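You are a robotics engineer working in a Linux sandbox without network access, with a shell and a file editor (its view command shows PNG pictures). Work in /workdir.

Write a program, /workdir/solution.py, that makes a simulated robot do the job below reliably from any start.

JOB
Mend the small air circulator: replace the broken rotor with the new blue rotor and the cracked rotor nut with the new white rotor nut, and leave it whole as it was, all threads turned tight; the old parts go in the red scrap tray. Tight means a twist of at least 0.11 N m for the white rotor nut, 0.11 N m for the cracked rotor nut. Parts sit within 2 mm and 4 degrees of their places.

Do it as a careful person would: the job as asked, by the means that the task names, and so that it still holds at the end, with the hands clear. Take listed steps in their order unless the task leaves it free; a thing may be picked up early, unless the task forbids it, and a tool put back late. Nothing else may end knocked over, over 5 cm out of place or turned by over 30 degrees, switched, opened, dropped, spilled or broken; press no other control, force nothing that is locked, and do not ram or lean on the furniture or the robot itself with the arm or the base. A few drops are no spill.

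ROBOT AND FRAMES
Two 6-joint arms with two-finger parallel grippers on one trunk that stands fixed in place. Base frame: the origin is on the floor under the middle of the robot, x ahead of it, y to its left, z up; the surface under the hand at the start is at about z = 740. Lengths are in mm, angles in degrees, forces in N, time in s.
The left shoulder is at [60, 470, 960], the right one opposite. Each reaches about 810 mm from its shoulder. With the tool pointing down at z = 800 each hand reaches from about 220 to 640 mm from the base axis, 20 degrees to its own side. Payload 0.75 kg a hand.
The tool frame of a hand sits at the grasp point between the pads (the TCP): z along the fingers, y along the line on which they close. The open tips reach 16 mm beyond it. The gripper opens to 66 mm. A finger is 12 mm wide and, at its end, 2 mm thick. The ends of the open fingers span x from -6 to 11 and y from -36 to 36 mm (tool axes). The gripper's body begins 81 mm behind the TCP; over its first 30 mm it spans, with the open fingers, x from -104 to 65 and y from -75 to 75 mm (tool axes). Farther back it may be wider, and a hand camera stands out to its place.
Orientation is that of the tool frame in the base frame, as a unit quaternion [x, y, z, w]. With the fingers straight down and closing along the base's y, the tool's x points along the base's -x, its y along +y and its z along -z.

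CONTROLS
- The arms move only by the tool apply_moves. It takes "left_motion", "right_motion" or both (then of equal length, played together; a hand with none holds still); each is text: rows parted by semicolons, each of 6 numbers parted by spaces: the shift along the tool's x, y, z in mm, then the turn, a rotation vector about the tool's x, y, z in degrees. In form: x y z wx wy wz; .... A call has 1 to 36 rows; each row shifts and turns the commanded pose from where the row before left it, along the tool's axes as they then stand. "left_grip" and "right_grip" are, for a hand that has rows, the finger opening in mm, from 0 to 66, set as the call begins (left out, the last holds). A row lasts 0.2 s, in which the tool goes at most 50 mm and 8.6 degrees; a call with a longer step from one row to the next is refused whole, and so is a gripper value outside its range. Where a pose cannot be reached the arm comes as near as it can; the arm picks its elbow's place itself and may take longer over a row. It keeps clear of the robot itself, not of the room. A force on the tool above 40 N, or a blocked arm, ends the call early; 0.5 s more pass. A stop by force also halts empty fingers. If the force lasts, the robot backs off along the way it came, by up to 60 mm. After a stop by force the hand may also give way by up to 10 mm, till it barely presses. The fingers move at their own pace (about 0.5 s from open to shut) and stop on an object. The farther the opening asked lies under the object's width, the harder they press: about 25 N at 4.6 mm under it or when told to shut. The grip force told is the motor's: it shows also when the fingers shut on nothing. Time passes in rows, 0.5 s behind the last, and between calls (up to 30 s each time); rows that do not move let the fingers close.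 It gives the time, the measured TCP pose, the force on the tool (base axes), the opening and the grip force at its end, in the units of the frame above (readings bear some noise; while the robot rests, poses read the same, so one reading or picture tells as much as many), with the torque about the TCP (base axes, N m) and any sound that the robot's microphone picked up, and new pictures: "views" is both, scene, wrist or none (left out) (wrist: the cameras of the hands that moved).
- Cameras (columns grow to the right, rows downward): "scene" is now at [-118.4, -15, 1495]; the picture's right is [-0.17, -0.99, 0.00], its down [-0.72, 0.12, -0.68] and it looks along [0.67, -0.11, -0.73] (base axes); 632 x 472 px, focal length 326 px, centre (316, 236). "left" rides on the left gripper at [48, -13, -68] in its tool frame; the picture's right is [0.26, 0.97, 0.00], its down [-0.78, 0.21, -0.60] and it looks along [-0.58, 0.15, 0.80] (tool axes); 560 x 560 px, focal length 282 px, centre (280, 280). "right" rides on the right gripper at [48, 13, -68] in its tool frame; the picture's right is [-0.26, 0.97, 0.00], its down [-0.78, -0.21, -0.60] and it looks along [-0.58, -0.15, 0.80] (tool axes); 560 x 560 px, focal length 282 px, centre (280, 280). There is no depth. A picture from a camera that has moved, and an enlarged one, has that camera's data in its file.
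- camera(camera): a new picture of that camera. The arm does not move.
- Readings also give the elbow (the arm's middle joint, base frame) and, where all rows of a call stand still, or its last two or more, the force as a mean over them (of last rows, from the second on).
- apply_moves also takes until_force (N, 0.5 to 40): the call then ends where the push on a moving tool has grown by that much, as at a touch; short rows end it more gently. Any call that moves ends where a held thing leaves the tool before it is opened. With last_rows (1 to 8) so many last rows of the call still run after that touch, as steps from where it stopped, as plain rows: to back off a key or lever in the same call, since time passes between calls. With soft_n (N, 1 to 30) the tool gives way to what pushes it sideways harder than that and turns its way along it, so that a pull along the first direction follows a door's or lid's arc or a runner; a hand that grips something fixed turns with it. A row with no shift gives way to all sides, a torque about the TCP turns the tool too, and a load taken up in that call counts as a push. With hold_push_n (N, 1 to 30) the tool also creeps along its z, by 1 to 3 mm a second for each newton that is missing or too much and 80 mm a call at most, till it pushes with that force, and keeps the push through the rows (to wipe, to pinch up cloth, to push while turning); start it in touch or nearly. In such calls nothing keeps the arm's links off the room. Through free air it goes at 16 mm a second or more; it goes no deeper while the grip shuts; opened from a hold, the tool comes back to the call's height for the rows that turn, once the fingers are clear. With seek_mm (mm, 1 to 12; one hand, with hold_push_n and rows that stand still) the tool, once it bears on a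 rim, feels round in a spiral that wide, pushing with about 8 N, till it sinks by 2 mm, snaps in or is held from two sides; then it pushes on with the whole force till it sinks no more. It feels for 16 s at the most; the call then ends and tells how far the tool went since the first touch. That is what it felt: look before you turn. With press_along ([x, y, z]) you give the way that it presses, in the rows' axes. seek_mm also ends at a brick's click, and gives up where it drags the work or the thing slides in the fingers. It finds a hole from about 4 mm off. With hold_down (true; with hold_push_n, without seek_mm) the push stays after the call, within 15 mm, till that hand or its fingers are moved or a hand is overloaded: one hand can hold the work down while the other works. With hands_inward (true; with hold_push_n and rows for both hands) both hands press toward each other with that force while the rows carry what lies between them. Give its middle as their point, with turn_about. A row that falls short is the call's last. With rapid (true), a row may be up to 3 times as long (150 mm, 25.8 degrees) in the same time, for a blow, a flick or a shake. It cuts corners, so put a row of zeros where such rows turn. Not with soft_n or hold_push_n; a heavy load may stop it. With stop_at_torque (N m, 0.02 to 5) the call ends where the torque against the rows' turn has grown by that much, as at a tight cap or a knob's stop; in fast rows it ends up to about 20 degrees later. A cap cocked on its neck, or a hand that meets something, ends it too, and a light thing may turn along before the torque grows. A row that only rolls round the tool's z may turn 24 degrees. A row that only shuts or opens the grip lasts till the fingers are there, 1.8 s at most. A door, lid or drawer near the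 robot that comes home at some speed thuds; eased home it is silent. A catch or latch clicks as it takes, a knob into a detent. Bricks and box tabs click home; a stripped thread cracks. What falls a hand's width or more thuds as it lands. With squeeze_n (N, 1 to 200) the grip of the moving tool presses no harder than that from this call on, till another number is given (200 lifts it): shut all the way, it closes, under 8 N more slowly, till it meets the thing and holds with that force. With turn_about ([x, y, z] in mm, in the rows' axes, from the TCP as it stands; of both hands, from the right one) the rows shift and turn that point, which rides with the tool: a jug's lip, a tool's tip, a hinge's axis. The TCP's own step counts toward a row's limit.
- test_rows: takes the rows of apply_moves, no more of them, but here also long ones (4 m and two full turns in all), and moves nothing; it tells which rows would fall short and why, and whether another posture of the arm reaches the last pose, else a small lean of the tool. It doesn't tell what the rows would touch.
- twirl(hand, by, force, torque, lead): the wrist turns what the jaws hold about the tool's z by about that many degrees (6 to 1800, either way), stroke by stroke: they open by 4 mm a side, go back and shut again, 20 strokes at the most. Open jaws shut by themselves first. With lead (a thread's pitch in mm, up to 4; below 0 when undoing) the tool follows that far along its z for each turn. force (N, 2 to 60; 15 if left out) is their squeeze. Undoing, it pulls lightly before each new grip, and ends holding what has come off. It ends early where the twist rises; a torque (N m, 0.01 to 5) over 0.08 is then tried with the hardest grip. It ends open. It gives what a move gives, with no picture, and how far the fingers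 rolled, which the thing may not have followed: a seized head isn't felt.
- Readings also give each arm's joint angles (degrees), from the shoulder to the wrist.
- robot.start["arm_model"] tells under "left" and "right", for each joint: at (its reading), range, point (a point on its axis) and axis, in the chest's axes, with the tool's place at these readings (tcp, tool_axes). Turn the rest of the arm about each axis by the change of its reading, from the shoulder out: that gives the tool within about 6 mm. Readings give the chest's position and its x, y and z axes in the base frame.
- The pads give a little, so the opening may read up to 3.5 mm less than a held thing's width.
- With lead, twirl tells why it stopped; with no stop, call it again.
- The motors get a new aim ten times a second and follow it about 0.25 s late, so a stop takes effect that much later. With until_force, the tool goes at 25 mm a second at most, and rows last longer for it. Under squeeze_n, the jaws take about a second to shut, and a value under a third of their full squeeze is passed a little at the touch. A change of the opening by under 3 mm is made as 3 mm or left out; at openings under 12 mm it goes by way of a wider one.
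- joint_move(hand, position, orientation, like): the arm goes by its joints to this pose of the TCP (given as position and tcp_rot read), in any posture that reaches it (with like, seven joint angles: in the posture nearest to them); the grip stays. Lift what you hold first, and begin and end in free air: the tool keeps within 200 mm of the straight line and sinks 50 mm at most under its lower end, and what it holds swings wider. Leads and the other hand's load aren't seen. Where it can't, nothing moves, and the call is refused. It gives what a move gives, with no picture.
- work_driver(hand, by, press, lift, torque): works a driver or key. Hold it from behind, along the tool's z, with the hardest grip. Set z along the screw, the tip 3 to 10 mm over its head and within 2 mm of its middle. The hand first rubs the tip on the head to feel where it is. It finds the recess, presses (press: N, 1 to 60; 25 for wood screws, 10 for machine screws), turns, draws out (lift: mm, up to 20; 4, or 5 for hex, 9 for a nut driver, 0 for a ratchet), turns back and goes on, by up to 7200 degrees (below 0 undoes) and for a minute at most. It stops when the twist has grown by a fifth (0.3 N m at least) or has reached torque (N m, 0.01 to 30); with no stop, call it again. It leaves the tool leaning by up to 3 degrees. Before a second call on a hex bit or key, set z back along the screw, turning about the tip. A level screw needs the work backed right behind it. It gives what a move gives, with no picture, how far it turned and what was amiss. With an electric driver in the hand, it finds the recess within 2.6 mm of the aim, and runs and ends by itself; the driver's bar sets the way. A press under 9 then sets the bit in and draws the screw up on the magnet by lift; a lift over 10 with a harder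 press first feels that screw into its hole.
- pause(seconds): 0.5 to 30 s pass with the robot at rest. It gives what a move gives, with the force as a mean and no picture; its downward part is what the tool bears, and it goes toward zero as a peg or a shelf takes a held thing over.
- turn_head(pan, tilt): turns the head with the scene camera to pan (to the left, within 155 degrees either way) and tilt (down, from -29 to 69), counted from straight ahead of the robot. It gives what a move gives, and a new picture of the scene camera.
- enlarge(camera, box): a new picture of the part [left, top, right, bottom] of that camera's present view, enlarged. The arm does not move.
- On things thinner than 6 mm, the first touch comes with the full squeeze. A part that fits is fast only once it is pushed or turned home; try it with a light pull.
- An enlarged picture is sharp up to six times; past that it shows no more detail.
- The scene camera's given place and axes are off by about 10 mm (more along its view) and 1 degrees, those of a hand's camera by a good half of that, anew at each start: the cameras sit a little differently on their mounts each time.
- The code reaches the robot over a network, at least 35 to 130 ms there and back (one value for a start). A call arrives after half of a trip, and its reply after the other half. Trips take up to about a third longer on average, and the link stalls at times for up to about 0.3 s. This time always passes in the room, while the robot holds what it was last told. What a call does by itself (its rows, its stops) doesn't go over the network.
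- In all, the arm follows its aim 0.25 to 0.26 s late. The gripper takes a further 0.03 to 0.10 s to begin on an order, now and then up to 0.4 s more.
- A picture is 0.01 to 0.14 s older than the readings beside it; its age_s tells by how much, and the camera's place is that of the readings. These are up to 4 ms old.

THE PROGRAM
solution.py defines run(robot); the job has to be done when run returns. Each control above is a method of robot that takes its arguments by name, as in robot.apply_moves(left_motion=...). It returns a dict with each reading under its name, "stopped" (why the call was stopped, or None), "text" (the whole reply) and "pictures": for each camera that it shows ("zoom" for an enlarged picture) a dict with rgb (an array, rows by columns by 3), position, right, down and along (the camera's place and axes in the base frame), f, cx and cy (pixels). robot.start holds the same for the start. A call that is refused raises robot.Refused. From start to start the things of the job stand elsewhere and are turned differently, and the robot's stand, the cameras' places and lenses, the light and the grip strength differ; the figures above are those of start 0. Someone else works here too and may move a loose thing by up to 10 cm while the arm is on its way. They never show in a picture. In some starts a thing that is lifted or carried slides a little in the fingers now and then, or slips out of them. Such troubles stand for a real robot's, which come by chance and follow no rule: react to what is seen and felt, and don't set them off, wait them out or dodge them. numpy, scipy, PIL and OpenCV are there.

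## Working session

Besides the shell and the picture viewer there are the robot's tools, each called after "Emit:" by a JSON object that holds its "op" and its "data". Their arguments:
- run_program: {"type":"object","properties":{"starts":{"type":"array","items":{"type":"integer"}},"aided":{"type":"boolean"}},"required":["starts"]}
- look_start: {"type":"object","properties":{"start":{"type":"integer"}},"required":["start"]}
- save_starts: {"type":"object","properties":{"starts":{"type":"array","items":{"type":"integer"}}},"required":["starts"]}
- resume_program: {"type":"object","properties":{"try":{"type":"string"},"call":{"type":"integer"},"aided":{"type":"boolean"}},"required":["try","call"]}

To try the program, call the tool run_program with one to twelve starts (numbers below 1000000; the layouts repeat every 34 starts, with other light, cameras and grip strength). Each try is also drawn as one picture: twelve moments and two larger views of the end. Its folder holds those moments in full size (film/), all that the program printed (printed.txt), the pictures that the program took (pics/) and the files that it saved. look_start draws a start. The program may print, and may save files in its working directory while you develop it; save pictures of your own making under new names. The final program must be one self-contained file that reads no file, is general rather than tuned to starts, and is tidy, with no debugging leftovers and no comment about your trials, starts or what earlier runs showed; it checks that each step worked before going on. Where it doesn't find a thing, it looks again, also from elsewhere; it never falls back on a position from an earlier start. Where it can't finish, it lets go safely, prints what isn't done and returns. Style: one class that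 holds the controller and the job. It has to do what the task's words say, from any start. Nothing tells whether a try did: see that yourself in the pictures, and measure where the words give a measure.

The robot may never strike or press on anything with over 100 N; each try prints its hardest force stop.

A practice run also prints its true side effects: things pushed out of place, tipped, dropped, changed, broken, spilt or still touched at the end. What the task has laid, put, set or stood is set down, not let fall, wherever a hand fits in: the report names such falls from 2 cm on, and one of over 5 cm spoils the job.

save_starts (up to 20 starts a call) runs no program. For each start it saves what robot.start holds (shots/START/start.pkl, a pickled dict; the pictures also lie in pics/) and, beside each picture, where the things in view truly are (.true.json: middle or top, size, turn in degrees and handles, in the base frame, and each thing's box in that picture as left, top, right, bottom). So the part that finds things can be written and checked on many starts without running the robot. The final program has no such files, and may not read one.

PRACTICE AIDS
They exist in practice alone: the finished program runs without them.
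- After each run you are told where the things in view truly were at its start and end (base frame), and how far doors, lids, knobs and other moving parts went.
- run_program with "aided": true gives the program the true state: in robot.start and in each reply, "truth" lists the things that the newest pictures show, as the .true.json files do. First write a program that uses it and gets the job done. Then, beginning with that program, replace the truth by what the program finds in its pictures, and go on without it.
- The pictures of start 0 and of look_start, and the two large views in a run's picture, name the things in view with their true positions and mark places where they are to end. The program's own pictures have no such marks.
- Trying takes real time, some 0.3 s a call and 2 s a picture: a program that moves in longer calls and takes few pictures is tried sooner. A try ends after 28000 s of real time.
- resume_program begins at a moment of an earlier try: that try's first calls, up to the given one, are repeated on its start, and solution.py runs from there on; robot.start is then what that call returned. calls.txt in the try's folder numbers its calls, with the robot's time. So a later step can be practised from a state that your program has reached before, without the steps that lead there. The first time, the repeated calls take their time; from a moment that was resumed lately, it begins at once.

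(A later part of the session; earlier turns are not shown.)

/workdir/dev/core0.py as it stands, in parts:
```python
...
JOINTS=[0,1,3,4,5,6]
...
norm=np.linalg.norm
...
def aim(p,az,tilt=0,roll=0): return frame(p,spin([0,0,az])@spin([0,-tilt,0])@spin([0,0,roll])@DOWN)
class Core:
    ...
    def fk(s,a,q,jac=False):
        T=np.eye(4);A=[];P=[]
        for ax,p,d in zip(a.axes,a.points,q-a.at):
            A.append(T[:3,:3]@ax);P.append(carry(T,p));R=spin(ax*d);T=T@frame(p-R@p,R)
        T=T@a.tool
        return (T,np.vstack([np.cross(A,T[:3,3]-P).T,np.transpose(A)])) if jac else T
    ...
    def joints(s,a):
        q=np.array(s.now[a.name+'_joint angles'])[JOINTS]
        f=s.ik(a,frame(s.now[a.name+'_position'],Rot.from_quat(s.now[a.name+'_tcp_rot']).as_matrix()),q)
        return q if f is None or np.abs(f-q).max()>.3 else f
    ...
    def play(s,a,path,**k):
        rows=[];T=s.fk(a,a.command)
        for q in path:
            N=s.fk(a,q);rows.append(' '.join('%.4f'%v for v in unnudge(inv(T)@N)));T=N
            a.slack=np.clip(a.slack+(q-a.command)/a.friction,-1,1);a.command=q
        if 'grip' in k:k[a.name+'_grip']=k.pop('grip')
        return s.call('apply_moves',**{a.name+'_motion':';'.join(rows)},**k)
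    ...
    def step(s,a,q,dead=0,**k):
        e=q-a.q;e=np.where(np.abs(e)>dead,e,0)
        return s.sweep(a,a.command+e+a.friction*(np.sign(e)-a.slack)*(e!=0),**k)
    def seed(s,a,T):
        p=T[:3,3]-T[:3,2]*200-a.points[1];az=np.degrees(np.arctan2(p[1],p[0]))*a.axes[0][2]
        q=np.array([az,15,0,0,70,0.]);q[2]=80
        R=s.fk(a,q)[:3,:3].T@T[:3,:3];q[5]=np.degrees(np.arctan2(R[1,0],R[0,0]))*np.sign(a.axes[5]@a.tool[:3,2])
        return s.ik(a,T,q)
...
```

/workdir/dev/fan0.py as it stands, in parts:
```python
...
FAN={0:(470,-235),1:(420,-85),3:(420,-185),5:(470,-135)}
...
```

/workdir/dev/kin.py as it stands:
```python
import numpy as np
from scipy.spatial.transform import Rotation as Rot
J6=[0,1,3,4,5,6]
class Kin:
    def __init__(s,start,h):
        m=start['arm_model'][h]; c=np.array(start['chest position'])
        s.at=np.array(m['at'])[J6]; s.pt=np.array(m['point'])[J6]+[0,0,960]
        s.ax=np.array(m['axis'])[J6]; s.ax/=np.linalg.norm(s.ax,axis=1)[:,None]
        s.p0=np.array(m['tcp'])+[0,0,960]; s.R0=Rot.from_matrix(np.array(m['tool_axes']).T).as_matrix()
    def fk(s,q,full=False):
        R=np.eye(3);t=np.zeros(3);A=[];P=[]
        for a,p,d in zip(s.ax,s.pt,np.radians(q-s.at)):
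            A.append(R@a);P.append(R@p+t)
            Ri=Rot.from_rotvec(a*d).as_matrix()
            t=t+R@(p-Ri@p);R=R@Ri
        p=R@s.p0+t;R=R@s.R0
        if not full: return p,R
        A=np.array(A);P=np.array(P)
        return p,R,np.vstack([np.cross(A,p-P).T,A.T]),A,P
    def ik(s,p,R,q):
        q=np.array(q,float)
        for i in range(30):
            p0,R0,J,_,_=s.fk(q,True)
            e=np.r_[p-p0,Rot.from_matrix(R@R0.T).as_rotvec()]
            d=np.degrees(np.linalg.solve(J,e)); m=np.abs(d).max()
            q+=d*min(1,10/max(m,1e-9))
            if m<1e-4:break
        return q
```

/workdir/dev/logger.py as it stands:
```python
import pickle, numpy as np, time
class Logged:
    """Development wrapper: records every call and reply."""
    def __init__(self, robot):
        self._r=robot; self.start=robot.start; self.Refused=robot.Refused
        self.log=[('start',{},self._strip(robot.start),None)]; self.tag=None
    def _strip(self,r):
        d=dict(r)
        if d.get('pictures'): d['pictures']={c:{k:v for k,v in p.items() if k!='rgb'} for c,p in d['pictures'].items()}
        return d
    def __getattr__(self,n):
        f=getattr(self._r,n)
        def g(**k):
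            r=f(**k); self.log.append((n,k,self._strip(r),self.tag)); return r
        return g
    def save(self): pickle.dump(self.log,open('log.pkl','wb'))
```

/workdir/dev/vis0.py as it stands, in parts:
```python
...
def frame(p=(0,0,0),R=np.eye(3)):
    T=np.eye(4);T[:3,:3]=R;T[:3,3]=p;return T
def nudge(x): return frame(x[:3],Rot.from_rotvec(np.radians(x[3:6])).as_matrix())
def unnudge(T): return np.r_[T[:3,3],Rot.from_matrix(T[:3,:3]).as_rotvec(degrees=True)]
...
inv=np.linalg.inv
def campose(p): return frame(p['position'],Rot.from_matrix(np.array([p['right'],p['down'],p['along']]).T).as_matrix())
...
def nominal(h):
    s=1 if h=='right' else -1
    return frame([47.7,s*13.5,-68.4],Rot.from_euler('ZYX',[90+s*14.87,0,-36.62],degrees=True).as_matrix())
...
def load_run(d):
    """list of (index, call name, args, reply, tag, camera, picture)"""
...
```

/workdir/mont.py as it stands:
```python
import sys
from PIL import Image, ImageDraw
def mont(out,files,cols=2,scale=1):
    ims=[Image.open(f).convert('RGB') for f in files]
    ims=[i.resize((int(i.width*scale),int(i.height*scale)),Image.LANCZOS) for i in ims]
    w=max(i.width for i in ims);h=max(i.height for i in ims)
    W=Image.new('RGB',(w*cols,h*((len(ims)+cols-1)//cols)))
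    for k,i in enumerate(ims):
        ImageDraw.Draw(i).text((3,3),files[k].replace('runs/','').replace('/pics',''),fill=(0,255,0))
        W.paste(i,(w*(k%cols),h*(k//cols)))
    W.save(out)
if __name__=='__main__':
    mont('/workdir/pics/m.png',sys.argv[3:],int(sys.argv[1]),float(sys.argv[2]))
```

```bash
cd /workdir && python3 - <<'EOF'
import pickle,numpy as np
L=pickle.load(open('runs/007_start0/log.pkl','rb'))
i0=len(L)-8*13
for n,k,r,t in L[i0:i0+40]:
    print(r['right_joint angles'],r['right_position'],r['right_tcp_rot'],r['right_elbow'],r['right_wrist_force'])
import sys; sys.path.insert(0,'dev')
from vis0 import *
for p in load_run('runs/005_start0')[4:10]:
    r=p['read'];T=frame(r['right_position'],Rot.from_quat(r['right_tcp_rot']).as_matrix())
    print(unnudge(inv(T)@campose(p)@inv(nominal('right'))),p['position'],p['right'])
EOF
```

```text
[30.9, 21.3, 0.0, 77.6, -0.1, 83.6, 0.8] [448.3, -238.1, 972.0] [-0.26, 0.965, -0.007, -0.02] [201.1, -385.1, 1217.8] [3.3, 1.7, -1.2]
[30.9, 21.3, 0.0, 77.6, -0.1, 83.6, 0.8] [448.2, -238.1, 972.1] [-0.26, 0.965, -0.007, -0.02] [201.0, -386.0, 1217.9] [5.1, 3.1, -0.9]
[30.9, 21.1, 0.0, 77.6, -0.1, 83.6, 0.8] [448.1, -238.0, 973.3] [-0.259, 0.966, -0.007, -0.019] [200.0, -386.0, 1217.9] [5.8, 3.5, 0.2]
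[30.9, 21.1, 0.0, 77.6, -0.1, 84.3, 0.8] [446.0, -239.1, 973.3] [-0.259, 0.966, -0.009, -0.025] [200.0, -386.0, 1217.9] [-1.0, -0.3, -1.8]
[30.9, 21.1, 0.0, 77.6, -0.1, 84.3, 0.8] [446.0, -239.1, 973.3] [-0.259, 0.966, -0.009, -0.025] [200.0, -386.0, 1217.9] [-0.4, -0.2, -2.1]
[30.9, 21.1, 0.0, 77.6, -0.1, 84.3, 0.8] [446.0, -239.1, 973.3] [-0.259, 0.966, -0.009, -0.025] [200.0, -386.0, 1217.9] [2.0, 1.7, -0.5]
[30.9, 21.1, 0.0, 77.6, -0.1, 84.3, 0.8] [446.0, -239.1, 973.3] [-0.259, 0.966, -0.009, -0.025] [200.0, -386.0, 1217.9] [2.6, 1.7, -0.8]
[30.9, 21.1, 0.0, 77.6, -0.1, 84.3, 0.8] [446.0, -239.1, 973.3] [-0.259, 0.966, -0.009, -0.025] [200.0, -386.0, 1217.9] [2.3, 2.7, -0.5]
[30.9, 21.1, 0.0, 77.6, -0.1, 84.3, 0.8] [446.0, -239.1, 973.3] [-0.259, 0.966, -0.009, -0.025] [200.0, -386.0, 1217.9] [2.1, 2.7, -0.7]
[30.9, 21.1, 0.0, 77.6, -0.1, 84.1, 0.8] [446.7, -238.7, 973.2] [-0.259, 0.966, -0.008, -0.023] [200.0, -386.0, 1217.9] [6.3, 3.9, 0.7]
[30.9, 21.1, 0.0, 77.6, -0.1, 84.6, 0.8] [445.3, -239.8, 973.5] [-0.259, 0.965, -0.009, -0.027] [200.0, -386.0, 1217.9] [3.2, 1.6, -1.0]
[30.9, 21.1, 0.0, 77.6, -0.1, 84.6, 0.8] [445.3, -239.8, 973.5] [-0.259, 0.965, -0.009, -0.027] [200.0, -386.0, 1217.9] [2.7, 1.3, -0.6]
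[30.9, 21.1, 0.0, 77.6, -0.1, 84.6, 0.8] [445.3, -239.8, 973.5] [-0.259, 0.965, -0.009, -0.027] [200.0, -386.0, 1217.9] [2.9, 1.6, -1.3]
[30.9, 21.1, 0.0, 77.6, -0.2, 83.1, 0.8] [449.8, -237.3, 973.2] [-0.26, 0.966, -0.006, -0.015] [200.0, -386.0, 1217.9] [1.8, 0.6, -1.8]
[30.9, 21.1, 0.0, 77.6, -0.2, 83.1, 0.8] [449.8, -237.3, 973.2] [-0.26, 0.966, -0.006, -0.015] [200.0, -386.0, 1217.9] [0.8, 1.1, -1.7]
[30.9, 21.1, 0.0, 77.6, -0.2, 83.1, 0.8] [449.8, -237.3, 973.2] [-0.26, 0.966, -0.006, -0.015] [200.0, -386.0, 1217.9] [-0.7, -0.7, -1.2]
[30.9, 21.1, 0.0, 77.6, -0.2, 82.7, 0.8] [451.0, -236.5, 973.0] [-0.26, 0.966, -0.005, -0.011] [200.0, -386.0, 1217.9] [2.8, 1.0, 0.0]
[30.9, 21.1, 0.0, 77.6, -0.2, 82.7, 0.8] [451.0, -236.5, 973.0] [-0.26, 0.966, -0.005, -0.011] [200.0, -386.0, 1217.9] [0.6, -0.4, -1.6]
[30.9, 21.1, 0.0, 77.6, -0.2, 82.7, 0.8] [450.9, -236.6, 973.0] [-0.26, 0.966, -0.005, -0.011] [200.0, -386.0, 1217.9] [-1.9, -0.4, -1.9]
[30.9, 21.1, 0.0, 77.6, -0.2, 82.7, 0.8] [450.9, -236.6, 973.1] [-0.26, 0.966, -0.005, -0.011] [200.0, -386.0, 1217.9] [-0.9, -0.5, -2.0]
[30.9, 21.1, 0.0, 77.6, -0.2, 82.4, 0.8] [452.1, -236.0, 973.1] [-0.26, 0.966, -0.005, -0.009] [200.0, -386.0, 1217.9] [1.1, 1.2, -1.5]
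[30.9, 21.1, 0.0, 77.6, -0.2, 82.4, 0.8] [452.1, -236.0, 973.1] [-0.26, 0.966, -0.005, -0.009] [200.0, -386.0, 1217.9] [1.5, -0.1, -2.0]
[30.9, 21.1, 0.0, 77.6, -0.2, 82.4, 0.8] [452.0, -236.1, 973.1] [-0.26, 0.966, -0.005, -0.009] [200.0, -386.0, 1217.9] [-0.7, -0.7, -1.8]
[30.9, 21.1, 0.0, 77.6, -0.2, 82.4, 0.8] [452.0, -236.1, 973.1] [-0.26, 0.966, -0.005, -0.009] [200.0, -386.0, 1217.9] [-0.9, -1.7, -1.7]
[30.9, 21.1, 0.0, 77.6, -0.1, 81.8, 0.8] [453.6, -234.7, 973.0] [-0.259, 0.966, -0.002, -0.004] [200.0, -386.0, 1217.9] [3.5, 1.3, -0.4]
[30.9, 21.1, 0.0, 77.6, -0.1, 81.9, 0.8] [453.4, -234.8, 973.0] [-0.259, 0.966, -0.002, -0.004] [200.0, -386.0, 1217.9] [1.6, 0.7, -1.1]
[30.9, 21.1, 0.0, 77.6, 1.5, 81.9, 0.9] [450.2, -230.1, 973.2] [-0.257, 0.966, 0.011, -0.009] [200.0, -386.0, 1217.9] [1.2, 1.1, -1.0]
[30.9, 21.1, 0.0, 77.6, 1.5, 81.9, 0.9] [450.2, -230.1, 973.2] [-0.257, 0.966, 0.011, -0.009] [200.0, -386.0, 1217.9] [1.8, 0.0, -1.0]
[30.9, 21.1, 0.0, 77.6, 2.0, 81.5, 0.9] [450.7, -228.1, 973.3] [-0.256, 0.966, 0.016, -0.006] [200.0, -386.0, 1217.9] [6.2, 3.2, 0.3]
[30.9, 21.1, 0.0, 77.6, 2.0, 81.5, 0.9] [450.7, -228.1, 973.3] [-0.256, 0.966, 0.016, -0.006] [200.0, -386.0, 1217.9] [5.0, 3.4, 0.7]
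[30.9, 21.1, 0.0, 77.6, 2.0, 81.5, 0.9] [450.7, -228.1, 973.3] [-0.256, 0.966, 0.016, -0.006] [200.0, -386.0, 1217.9] [5.5, 2.8, 0.5]
[30.9, 21.1, 0.0, 77.6, 2.3, 81.8, 0.9] [449.0, -227.3, 973.3] [-0.256, 0.966, 0.018, -0.009] [200.0, -386.0, 1217.9] [0.7, 1.3, -0.6]
[30.9, 21.1, 0.0, 77.6, 2.3, 81.8, 0.9] [449.0, -227.3, 973.3] [-0.256, 0.966, 0.018, -0.009] [200.0, -386.0, 1217.9] [2.4, 1.7, -0.6]
[30.9, 21.1, 0.0, 77.6, 2.3, 81.8, 0.9] [449.0, -227.3, 973.3] [-0.256, 0.966, 0.018, -0.009] [200.0, -386.0, 1217.9] [3.0, 1.7, -0.9]
[30.9, 21.1, 0.0, 77.6, 2.3, 81.8, 0.9] [449.0, -227.3, 973.3] [-0.256, 0.966, 0.018, -0.009] [200.0, -386.0, 1217.9] [2.8, 1.1, -0.5]
[30.9, 21.1, 0.0, 77.6, 2.3, 81.8, 0.9] [448.9, -227.4, 973.3] [-0.256, 0.966, 0.018, -0.01] [200.0, -386.0, 1217.9] [1.4, -0.6, -1.0]
[30.9, 21.1, 0.0, 77.6, 2.3, 81.8, 0.9] [448.9, -227.4, 973.3] [-0.256, 0.966, 0.018, -0.01] [200.0, -386.0, 1217.9] [1.3, -0.5, -1.5]
[30.9, 21.1, 0.0, 77.6, 2.3, 81.8, 0.9] [448.9, -227.4, 973.3] [-0.256, 0.966, 0.018, -0.01] [200.0, -386.0, 1217.9] [1.8, -0.3, -0.7]
[30.9, 21.1, 0.0, 77.6, 2.3, 81.8, 0.9] [448.9, -227.4, 973.3] [-0.256, 0.966, 0.018, -0.01] [200.0, -386.0, 1217.9] [1.0, 1.7, -0.7]
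[30.9, 21.1, 0.0, 77.6, 1.0, 81.8, 0.9] [451.7, -231.5, 973.3] [-0.258, 0.966, 0.007, -0.005] [200.0, -386.0, 1217.9] [3.5, 1.8, -1.3]
[ 0.01  0.75  0.19 -0.1   0.15 -0.06] [ 383.  -272.7 1024.3] [-0.24  0.97  0.04]
[-0.08  0.95  0.22 -0.08  0.17 -0.06] [ 385.5 -300.2 1020.4] [-0.28  0.96  0.09]
[-0.1   0.44  0.05 -0.09  0.08 -0.14] [ 390.3 -254.1 1001.2] [-0.25  0.97 -0.01]
[-0.16  0.81 -0.06 -0.06  0.02 -0.04] [ 372.5 -271.9  993.4] [-0.19  0.98  0.05]
[-0.03  0.46  0.33 -0.04  0.   -0.04] [ 397.3 -294.8 1005.2] [-0.42  0.91  0.03]
[ 0.16  0.66  0.21  0.13  0.09 -0.2 ] [ 429.6 -214.8 1011.7] [ 0.56  0.83 -0.02]
```

```bash
cd /workdir && cat > dev/e6.py <<'EOF'
def main(r):
    s=Core(r);a=s.right;rng=np.random.default_rng(0)
    s.step(s.left,s.seed(s.left,aim([330,330,1000],-25)))
    s.step(a,s.seed(a,aim([450,-235,980],30)))
    E=np.eye(6)
    for name,prof in (('fast',[1,0]),('ease',[1,.4,.1,0]),('osc',[1,-.7,.45,-.3,.2,-.1,0])):
      for j,amp in ((0,1.),(4,1.5),(2,2.)):
        c0=a.command.copy();o=[];q0=None;Q=[]
        for i in range(8):
            c=c0+E[j]*rng.uniform(-.3,.3)
            s.play(a,[c-E[j]*amp*u for u in prof])
            jr=np.array(s.now['right_joint angles'])[JOINTS]
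            # refine joint j from the position reading
            T,J=s.fk(a,jr,True)
            if q0 is None:q0=jr.copy();p0=np.array(s.now['right_position'])
            d=(np.array(s.now['right_position'])-p0);v=np.radians(J[:3,j])
            o.append(((d@v)/(v@v)+q0[j]-c[j])*norm(v));Q.append(jr-q0)
        o=np.array(o);print(name,j,'mm',(o-o.mean()).round(1),'sd %.2f'%o.std(),'others',np.ptp(np.array(Q),axis=0))
    for j,st in ((1,.2),(1,-.2),(1,.4),(1,-.4)):
        for i in range(10):
            s.play(a,[a.command+E[j]*st]);print(s.now['right_joint angles'],s.now['right_position'])
EOF
cat dev/logger.py dev/core0.py dev/e6.py > solution.py
```

```text
(no output)
```

Emit:
{"op": "run_program", "data": {"starts": [0]}}

```text
start 0: the program ran to its end; ended at 150 s after 114 calls; force stops 0; side effects: none; picture: runs/009_start0/film.png
truly, at the start (base frame, mm): blue rotor middle [520.0, -61.0, 763.0], turned -90.0 degrees; front guard middle [470.0, -235.0, 864.0], turned -90.0 degrees; white rotor nut middle [326.0, -233.0, 758.0], turned 18.0 degrees; guard pin middle [470.0, -143.0, 854.0], turned -90.0 degrees; guard pin middle [470.0, -327.0, 854.0], turned -90.0 degrees; broken rotor middle [463.0, -238.0, 835.0], turned -90.0 degrees; cracked rotor nut middle [470.0, -235.0, 858.0], turned -90.0 degrees; red scrap tray top [450.0, 119.0, 753.0], turned -90.0 degrees; small fan body middle [470.0, -235.0, 804.0], turned -90.0 degrees; red scrap tray middle [450.0, 119.0, 760.0], turned -90.0 degrees; fan parts board middle [450.0, -170.0, 750.0], turned -90.0 degrees
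truly, at the end (base frame, mm): blue rotor middle [520.0, -61.0, 763.0], turned -90.0 degrees; front guard middle [470.0, -235.0, 864.0], turned -90.0 degrees; white rotor nut middle [326.0, -233.0, 758.0], turned 18.0 degrees; guard pin middle [470.0, -143.0, 854.0], turned -90.0 degrees; guard pin middle [470.0, -327.0, 854.0], turned -90.0 degrees; broken rotor middle [463.0, -238.0, 835.0], turned -90.0 degrees; red scrap tray top [450.0, 119.0, 753.0], turned -90.0 degrees; small fan body middle [470.0, -235.0, 804.0], turned -90.0 degrees; fan parts board middle [450.0, -170.0, 750.0], turned -90.0 degrees; small air circulator leaflet middle [754.0, -249.0, 873.0], turned -91.0 degrees; red scrap tray middle [450.0, 119.0, 760.0], turned -90.0 degrees
```

```bash
cd /workdir && cat runs/009_start0/out.txt
```

```text
fast 0 mm [-0.4  0.6 -0.5 -0.3  0.5  0.  -0.3  0.4] sd 0.41 others [0.7 0.  0.1 0.2 0.8 0. ]
fast 4 mm [ 1.   0.7  0.6 -0.7 -0.7 -0.6 -0.9  0.6] sd 0.73 others [0.  0.  0.  0.2 1.  0.1]
fast 2 mm [ 0.6 -1.2 -0.8  0.7 -0.1  0.6 -0.1  0.3] sd 0.67 others [0.  0.  0.8 0.2 0.6 0. ]
ease 0 mm [-0.1 -0.3  0.4  0.8 -0.2 -0.1 -0.4  0. ] sd 0.38 others [0.5 0.  0.  0.2 0.6 0. ]
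ease 4 mm [-0.6  0.  -0.5 -0.5 -0.1 -0.2  1.3  0.6] sd 0.59 others [0.  0.  0.  0.1 0.9 0. ]
ease 2 mm [-0.3 -0.4 -0.2  0.2  0.4  1.4 -0.5 -0.7] sd 0.64 others [0.  0.  0.7 0.2 0.4 0. ]
osc 0 mm [-0.7 -0.  -0.4 -0.2  0.   0.1  0.4  0.8] sd 0.42 others [0.6 0.  0.5 0.2 0.5 0. ]
osc 4 mm [-0.5 -0.8 -0.5 -0.2 -0.3  1.2  1.4 -0.3] sd 0.77 others [0.  0.  0.4 0.4 0.5 0. ]
osc 2 mm [-1.6 -1.8 -0.8 -0.9  0.9  1.4  1.2  1.7] sd 1.34 others [0.  0.  0.8 0.3 0.4 0. ]
[30.8, 20.6, 0.0, 79.1, -0.2, 81.0, 0.8] [450.8, -237.9, 969.5]
[30.8, 20.6, 0.0, 79.1, -0.2, 80.8, 0.8] [451.6, -237.5, 969.9]
[30.8, 20.6, 0.0, 79.1, -0.2, 81.2, 0.8] [450.7, -238.1, 969.4]
[30.8, 20.6, 0.0, 79.1, -0.2, 80.9, 0.8] [451.3, -237.5, 969.3]
[30.8, 20.7, 0.0, 79.1, -0.2, 80.8, 0.8] [451.4, -237.4, 968.8]
[30.8, 20.7, 0.0, 79.2, -0.2, 80.5, 0.8] [452.1, -237.2, 968.3]
[30.8, 21.2, 0.0, 79.1, -0.2, 80.9, 0.8] [451.4, -237.7, 964.7]
[30.8, 21.3, 0.0, 79.2, -0.2, 80.8, 0.8] [451.5, -237.5, 964.2]
[30.8, 21.3, 0.0, 79.2, -0.2, 80.5, 0.8] [452.0, -237.2, 963.7]
[30.8, 21.8, 0.0, 79.2, -0.2, 80.8, 0.8] [451.1, -237.7, 959.6]
[30.8, 21.8, 0.0, 79.2, -0.2, 81.0, 0.8] [450.6, -237.9, 959.6]
[30.8, 21.8, 0.0, 79.2, -0.2, 80.8, 0.8] [451.0, -237.7, 959.5]
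[30.8, 21.8, 0.0, 79.2, -0.2, 80.9, 0.8] [450.8, -237.8, 959.6]
[30.8, 21.8, 0.0, 79.2, -0.2, 81.1, 0.8] [450.3, -238.1, 959.6]
[30.8, 21.8, 0.0, 79.2, -0.1, 80.8, 0.8] [450.9, -237.5, 959.4]
[30.8, 21.8, 0.0, 79.2, -0.1, 81.1, 0.8] [450.1, -238.2, 959.6]
[30.8, 21.7, 0.0, 79.2, -0.2, 81.0, 0.8] [450.6, -238.2, 960.1]
[30.8, 21.6, 0.0, 79.2, -0.2, 81.0, 0.8] [450.4, -238.1, 960.9]
[30.8, 21.0, 0.0, 79.2, -0.1, 80.7, 0.8] [451.4, -237.3, 965.6]
[30.8, 21.0, 0.0, 79.2, -0.1, 80.8, 0.8] [451.1, -237.5, 966.0]
[30.8, 20.9, 0.0, 79.6, -0.1, 80.4, 0.8] [450.5, -237.6, 964.2]
[30.8, 20.9, 0.0, 79.7, -0.1, 80.6, 0.8] [449.7, -238.0, 964.1]
[30.8, 20.9, 0.0, 79.7, -0.3, 80.7, 0.8] [449.8, -239.0, 963.9]
[30.8, 21.2, 0.0, 79.7, -0.3, 80.8, 0.8] [449.5, -239.2, 962.2]
[30.8, 21.7, 0.0, 79.7, -0.3, 80.8, 0.8] [449.4, -239.3, 958.4]
[30.8, 22.0, 0.0, 79.7, -0.3, 80.7, 0.8] [449.9, -239.0, 955.6]
[30.8, 22.4, 0.0, 79.7, -0.3, 80.6, 0.8] [450.0, -238.8, 952.7]
[30.8, 22.9, 0.0, 79.7, -0.3, 80.7, 0.8] [449.6, -238.7, 948.8]
[30.8, 23.0, 0.0, 79.7, -0.3, 80.6, 0.8] [450.1, -238.8, 947.5]
[30.8, 23.5, 0.0, 79.7, -0.3, 80.6, 0.8] [450.1, -238.7, 943.7]
[30.8, 23.7, 0.0, 79.7, -0.3, 80.8, 0.8] [449.3, -239.2, 942.5]
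[30.8, 23.7, 0.0, 79.7, -0.2, 80.5, 0.8] [450.1, -238.7, 942.2]
[30.8, 23.7, 0.0, 79.7, -0.2, 80.7, 0.8] [449.4, -238.8, 942.5]
[30.8, 23.3, 0.0, 79.7, -0.1, 80.7, 0.8] [449.2, -238.3, 945.6]
[30.8, 23.1, 0.0, 79.7, -0.1, 80.8, 0.8] [449.1, -238.7, 946.8]
[30.8, 22.5, 0.0, 79.7, -0.2, 80.7, 0.8] [449.6, -238.4, 951.5]
[30.8, 22.2, 0.0, 79.7, -0.1, 80.7, 0.8] [449.5, -238.3, 954.6]
[30.8, 22.0, 0.0, 79.7, 0.0, 81.0, 0.8] [448.7, -238.6, 955.7]
[30.8, 21.5, 0.0, 79.7, -0.1, 80.9, 0.8] [449.0, -238.5, 959.9]
[30.8, 20.7, 0.0, 79.7, -0.1, 80.5, 0.8] [449.9, -237.9, 965.9]
```

```bash
cd /workdir && cat > dev/a6.py <<'EOF'
from vis0 import *
from kin import *
from fan0 import FAN
import fing
from scipy.optimize import least_squares
g,D=pickle.load(open('dev/fan0.pkl','rb'))
HE={}
for s in FAN:
    L=pickle.load(open(f'runs/005_start{s}/log.pkl','rb'));K=Kin(L[0][2],'right')
    ds=[d for d in D if d['s']==s and d['q'][1]>.75 and d['q'][0]>100]
    for d in ds:
        r=d['p']['read'];q=np.array(r['right_joint angles'])[J6]
        d['true']=frame([*FAN[s],0])@d['cam0']@nudge(d['x'])
        d['q6']=K.ik(np.array(r['right_position']),Rot.from_quat(r['right_tcp_rot']).as_matrix(),q)
    def pred(v,d):
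        p,R=K.fk(d['q6']+v[6:12]);return frame([60,-470,960])@nudge(v[12:18])@frame([-60,470,-960])@frame(p,R)@nudge(np.r_[v[:3],0,0,0])@nominal('right')@nudge(np.r_[0,0,0,v[3:6]])
    sig=np.array([8]*3+[.7]*3+[3]*6+[10,10,10,1,1,1])
    def err(v): return np.array([unnudge(inv(pred(v,d))@d['true']) for d in ds])
    f=least_squares(lambda v:np.r_[(err(v)/[.3,.3,.3,.1,.1,.1]).ravel(),v/sig],np.zeros(18),loss='soft_l1')
    C=inv(f.jac.T@f.jac);HE[f's{s}right']=(f.x[:6],C[:6,:6]);print(s,f.x,'\n   ',np.sqrt(np.diag(C)),np.sqrt((err(f.x)**2).mean(0)))
pickle.dump(HE,open('dev/he.pkl','wb'))
g,X=pickle.load(open('dev/fing.pkl','rb'))
print(g);print({k:X[k] for k in HE})
EOF
PYTHONPATH=dev python3 dev/a6.py; python3 mont.py 3 1 runs/006_start0/pics/28{1,2,3,6,7,8}_*.png
```

```text
Traceback (most recent call last):
  File "/workdir/dev/a6.py", line 1, in <module>
    from vis0 import *
  File "/workdir/dev/vis0.py", line 1, in <module>
    import numpy as np, cv2, pickle, json, glob
ModuleNotFoundError: No module named 'cv2'
```

View /workdir/pics/m.png

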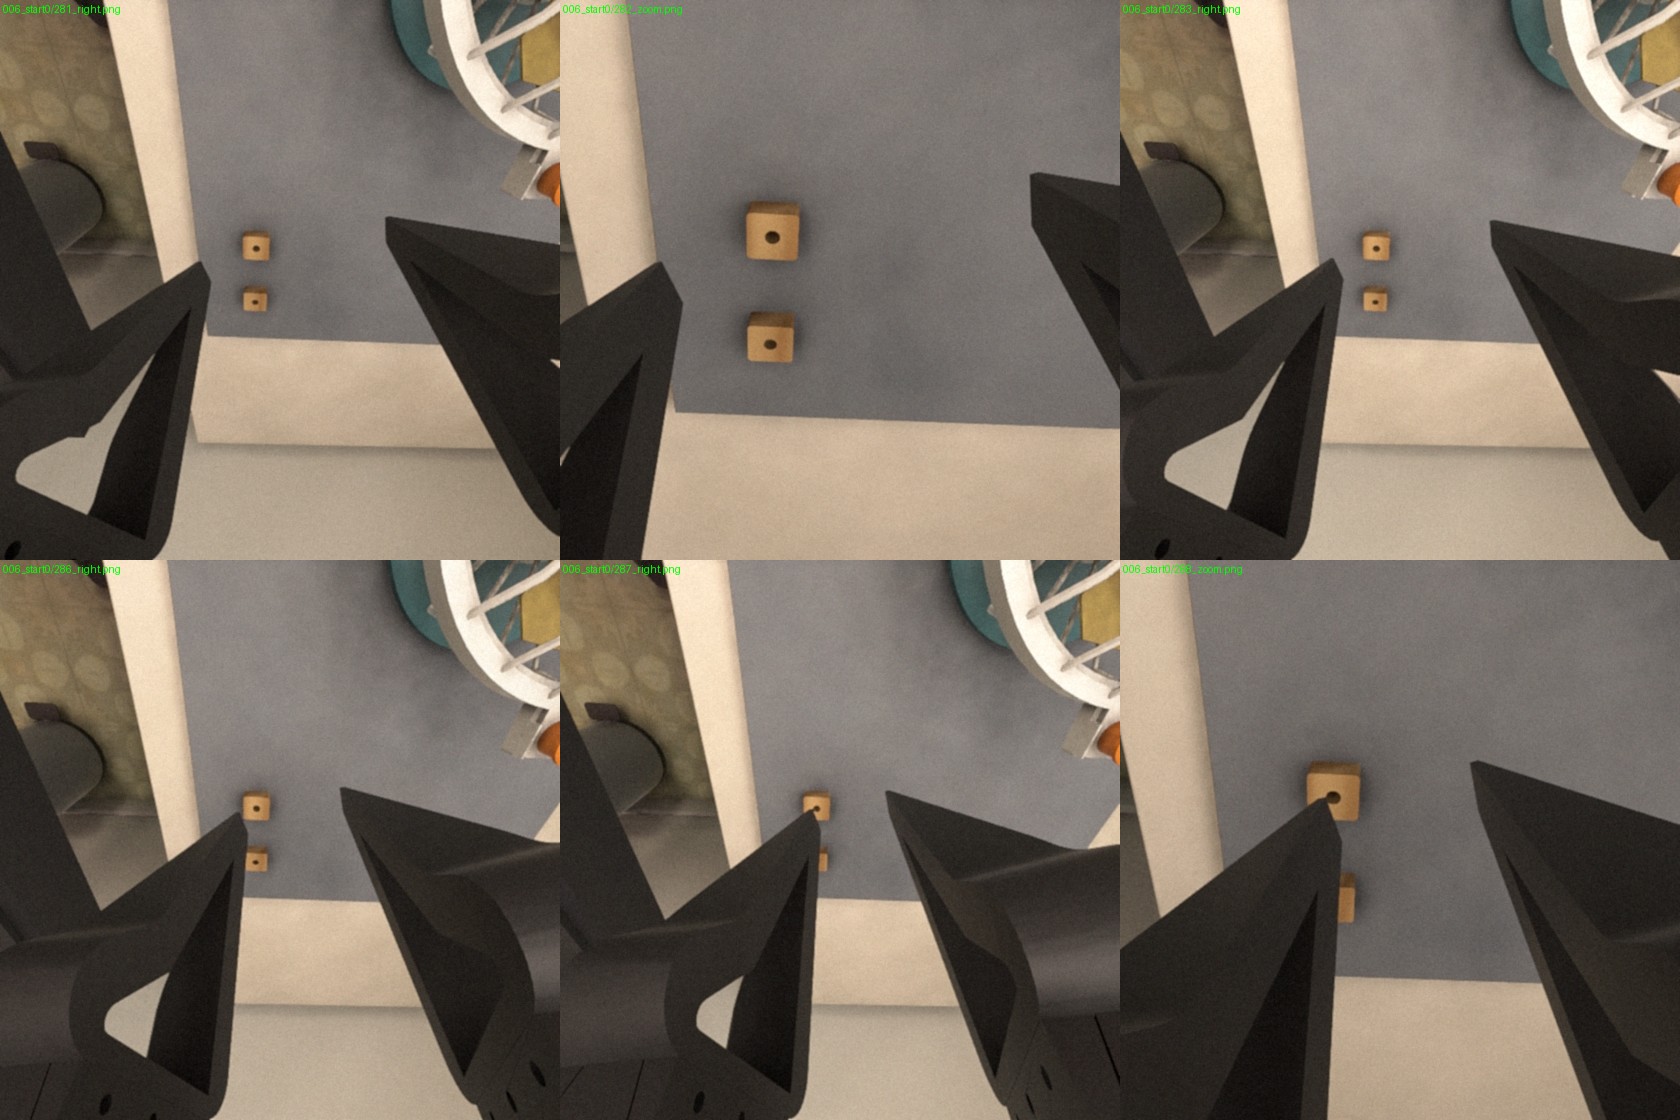

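```bash
cd /workdir && python3 dev/a6.py
```

```text
0 [ 6.94 -3.92 -2.77  0.13 -0.08  0.04 -0.18 -0.79  0.04  0.55 -0.4   0.78 -1.29  0.19  1.71 -0.32  0.66 -0.02] 
    [0.14 0.66 0.52 0.02 0.41 0.55 0.96 0.35 0.22 0.12 0.17 0.69 0.74 1.03 1.11 0.21 0.31 0.95] [0.26 0.16 0.11 0.05 0.07 0.07]
1 [-4.   -3.8   9.83 -0.52  0.31  0.26 -1.18  0.26  0.09  4.05  0.15  0.22  0.25 -4.16  2.75  0.25 -0.31 -0.12] 
    [0.16 0.58 0.56 0.03 0.45 0.6  0.97 0.4  0.22 0.11 0.18 0.76 0.9  0.94 1.28 0.31 0.28 0.97] [0.18 0.22 0.13 0.07 0.09 0.06]
3 [ -2.17  -5.69   6.26   0.41   0.19   0.01  -0.15  -0.12  -0.5    1.03  -3.67  -4.   -15.04  -2.69   2.23  -0.07   0.41  -0.02] 
    [0.13 0.57 0.53 0.02 0.42 0.57 0.95 0.31 0.22 0.11 0.17 0.72 0.79 0.93 1.11 0.22 0.25 0.95] [0.2  0.16 0.14 0.04 0.06 0.06]
5 [ -2.79 -10.09   2.61   0.75   0.62   0.33  -0.84  -0.63  -0.03   2.85  -0.74  -1.55  -2.77  -2.62   3.3    0.23   0.75  -0.09] 
    [0.09 0.67 0.55 0.03 0.51 0.69 0.96 0.37 0.21 0.11 0.17 0.86 0.76 1.   1.24 0.26 0.29 0.96] [0.15 0.17 0.12 0.05 0.05 0.05]
[ 6.05 -0.01 16.   -2.07 -0.   16.09  7.82  1.82 16.   14.2   9.53 -9.97  0.02]
{'s0right': array([ 5.08, -6.76, -3.62,  1.49,  1.12,  0.17]), 's1right': array([-4.91, -4.94,  8.85,  0.16,  0.79,  0.67]), 's3right': array([-2.38, -7.53,  5.82,  0.57,  1.26,  0.21]), 's5right': array([ -2.87, -10.5 ,   1.49,   0.57,   0.77,   0.78])}
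```

```bash
cd /workdir && cat > dev/a7.py <<'EOF'
import sys,pickle
exec(open('dev/core0.py').read())
D=[]
for run in ('008_start0','009_start0','007_start0','006_start0','006_start3'):
    L=pickle.load(open('runs/'+run+'/log.pkl','rb'))
    class R: start=L[0][2]
    s=Core(R);a=s.right;T=s.fk(a,a.command);X=[];Y=[]
    for i,(n,k,r,tag) in enumerate(L[1:],1):
        if n=='joint_move': break
        if 'right_motion' in k:
            for row in k['right_motion'].split(';'): T=T@nudge(np.array(row.split(),float))
            s.now=r;q=s.joints(a);c=s.ik(a,T,q);J=s.fk(a,q,True)[1]
            X.append(c-q);Y.append(J.T@np.r_[np.array(r['right_wrist_force'])/1000,r['right_ft_torque']])
    X=np.array(X)[2:];Y=np.array(Y)[2:]
    print(run,'slope Nm/deg',np.array([np.polyfit(X[:,j],Y[:,j],1)[0] for j in range(6)]),'corr',np.array([np.corrcoef(X[:,j],Y[:,j])[0,1] for j in range(6)]),'sd tau',Y.std(0),'sd lag',X.std(0))
P=[]
for i in range(34):
    d=pickle.load(open(f'shots/{i}/start.pkl','rb'));P.append(d['left_position']+d['right_position']+[d['left_joint angles'][6],d['right_joint angles'][6]])
print(np.min(P,0),np.max(P,0))
import json
for i in range(34):
    t={x['name']:x for x in json.load(open(f'shots/{i}/pics/000_scene.true.json'))['things'] if 'centre' in x}
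    for c in ('left','right'): t={**{x['name']:x for x in json.load(open(f'shots/{i}/pics/000_{c}.true.json'))['things'] if 'centre' in x},**t}
    f=np.array(t['small fan body']['centre'])[:2]
    print(i,f,*[(np.array(t[k]['centre'])[:2]-f,t[k]['yaw']) if k in t else None for k in ('white rotor nut','blue rotor','red scrap tray')])
EOF
python3 dev/a7.py | sed 's/array//g;s/  */ /g'
```

```text
008_start0 slope Nm/deg [-0.42 -0.06 -2.51 -0.07 0.81 -0.1 ] corr [-0.33 -0.03 -0.92 -0.08 0.21 -0.43] sd tau [0.24 0.56 1.13 0.11 0.62 0.05] sd lag [0.19 0.27 0.41 0.12 0.16 0.21]
009_start0 slope Nm/deg [-0.38 -0.35 -0.14 0.03 -0.43 0.12] corr [-0.23 -0.32 -0.12 0.02 -0.29 0.17] sd tau [0.25 0.43 0.84 0.11 0.56 0.03] sd lag [0.15 0.39 0.71 0.08 0.38 0.04]
007_start0 slope Nm/deg [-0.44 -0.36 -2.42 -0.09 -1.31 -0.12] corr [-0.08 -0.37 -0.59 -0.09 -0.38 -0.92] sd tau [0.22 0.45 0.94 0.11 0.65 0.07] sd lag [0.04 0.47 0.23 0.12 0.19 0.52]
006_start0 slope Nm/deg [-0.5 -0.21 -2.82 -0.09 -0.91 -0.13] corr [-0.31 -0.21 -0.71 -0.1 -0.29 -0.56] sd tau [0.27 0.48 1.12 0.12 0.7 0.05] sd lag [0.17 0.48 0.28 0.13 0.22 0.23]
006_start3 slope Nm/deg [-0.51 -0.41 -2.4 -0.12 -0.63 -0.09] corr [-0.35 -0.4 -0.68 -0.15 -0.21 -0.55] sd tau [0.24 0.5 1.05 0.11 0.66 0.04] sd lag [0.17 0.49 0.3 0.14 0.22 0.26]
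[ 267.4 -36.1 995.3 273.3 -438. 997.9 40.3 5.4] [ 358.2 214.2 1083.5 434.5 -94. 1128.2 65.6 60.2]
0 [ 470. -235.] (([-144., 2.]), 18.0) (([ 50., 174.]), -90.0) (([-20., 354.]), -90.0)
1 [420. -85.] (([ -41., -150.]), -95.0) (([ 50., 174.]), -90.0) (([-20., 354.]), -90.0)
2 [ 470. -185.] (([-180., -186.]), 149.0) (([ 50., 174.]), -90.0) (([-20., 354.]), -90.0)
3 [ 420. -185.] (([ -27., -188.]), -152.0) (([ 50., 174.]), -90.0) (([-20., 354.]), -90.0)
4 [ 520. -235.] (([ -92., -202.]), -89.0) (([ 50., 174.]), -90.0) (([-20., 354.]), -90.0)
5 [ 470. -135.] (([-167., -65.]), 144.0) (([ 50., 174.]), -90.0) (([-20., 354.]), -90.0)
6 [420. -85.] (([ 37., -177.]), -146.0) (([ 50., 174.]), -90.0) (([-20., 354.]), -90.0)
7 [470. -35.] (([-160., -192.]), 81.0) (([ 50., 174.]), -90.0) (([-20., 354.]), -90.0)
8 [ 470. -135.] (([-88., 141.]), 24.0) (([ 50., 174.]), -90.0) (([-20., 354.]), -90.0)
9 [ 420. -185.] (([ 7., -161.]), 66.0) (([ 50., 174.]), -90.0) (([-20., 354.]), -90.0)
10 [ 470. -135.] (([-153., -87.]), 149.0) (([ 50., 174.]), -90.0) (([-20., 354.]), -90.0)
11 [ 420. -135.] (([-147., -81.]), -54.0) (([-49., 191.]), 97.0) (([-20., 354.]), -90.0)
12 [ 520. -235.] (([ -21., -162.]), -98.0) (([ 50., 174.]), -90.0) (([-20., 354.]), -90.0)
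13 [420. -85.] (([ -94., -169.]), 68.0) (([ 50., 174.]), -90.0) (([-20., 354.]), -90.0)
14 [ 420. -235.] (([ -37., -172.]), 135.0) (([ 50., 174.]), -90.0) (([-20., 354.]), -90.0)
15 [420. -85.] (([ 39., -183.]), 150.0) (([ 50., 174.]), -90.0) (([-20., 354.]), -90.0)
16 [ 470. -135.] (([-169., 24.]), -113.0) (([ 50., 174.]), -90.0) (([-20., 354.]), -90.0)
17 [ 520. -185.] (([-133., 70.]), 53.0) (([ 50., 174.]), -90.0) (([-20., 354.]), -90.0)
18 [ 470. -135.] (([-173., -36.]), -9.0) (([ 50., 174.]), -90.0) (([-20., 354.]), -90.0)
19 [420. -85.] (([ -21., -180.]), 4.0) (([ 50., 174.]), -90.0) (([-20., 354.]), -90.0)
20 [470. -85.] (([-135., -22.]), -148.0) (([ 29., 183.]), -90.0) (([-20., 354.]), -90.0)
21 [ 420. -185.] (([-57., 164.]), 14.0) (([ 50., 174.]), -90.0) (([-20., 354.]), -90.0)
22 [ 520. -185.] (([-115., -143.]), -147.0) (([ 50., 174.]), -90.0) (([-20., 354.]), -90.0)
23 [ 420. -185.] (([ -24., -134.]), -69.0) (([ 50., 174.]), -90.0) (([-20., 354.]), -90.0)
24 [ 470. -185.] (([ -30., -183.]), 33.0) (([ 50., 174.]), -90.0) (([-20., 354.]), -90.0)
25 [420. -85.] (([-141., -138.]), -132.0) (([ 50., 174.]), -90.0) (([-20., 354.]), -90.0)
26 [470. -35.] (([ 20., -178.]), -116.0) (([ 50., 174.]), -90.0) (([-20., 354.]), -90.0)
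27 [ 470. -135.] (([-157., -78.]), 137.0) (([ 50., 174.]), -90.0) (([-20., 354.]), -90.0)
28 [470. -85.] (([ 13., -137.]), -46.0) (([ 50., 174.]), -90.0) (([-20., 354.]), -90.0)
29 [420. -85.] (([ -32., -179.]), 84.0) (([ 50., 174.]), -90.0) (([-20., 354.]), -90.0)
30 [ 570. -185.] (([ 16., -135.]), 122.0) (([ -2., 183.]), -4.0) (([-20., 354.]), -90.0)
31 [ 520. -135.] (([-154., -193.]), -154.0) (([-35., 185.]), 99.0) (([-20., 354.]), -90.0)
32 [ 470. -135.] (([-178., -121.]), 9.0) (([ 50., 174.]), -90.0) (([-20., 354.]), -90.0)
33 [470. -35.] (([-149., 30.]), 66.0) (([ 50., 174.]), -90.0) (([-20., 354.]), -90.0)
```

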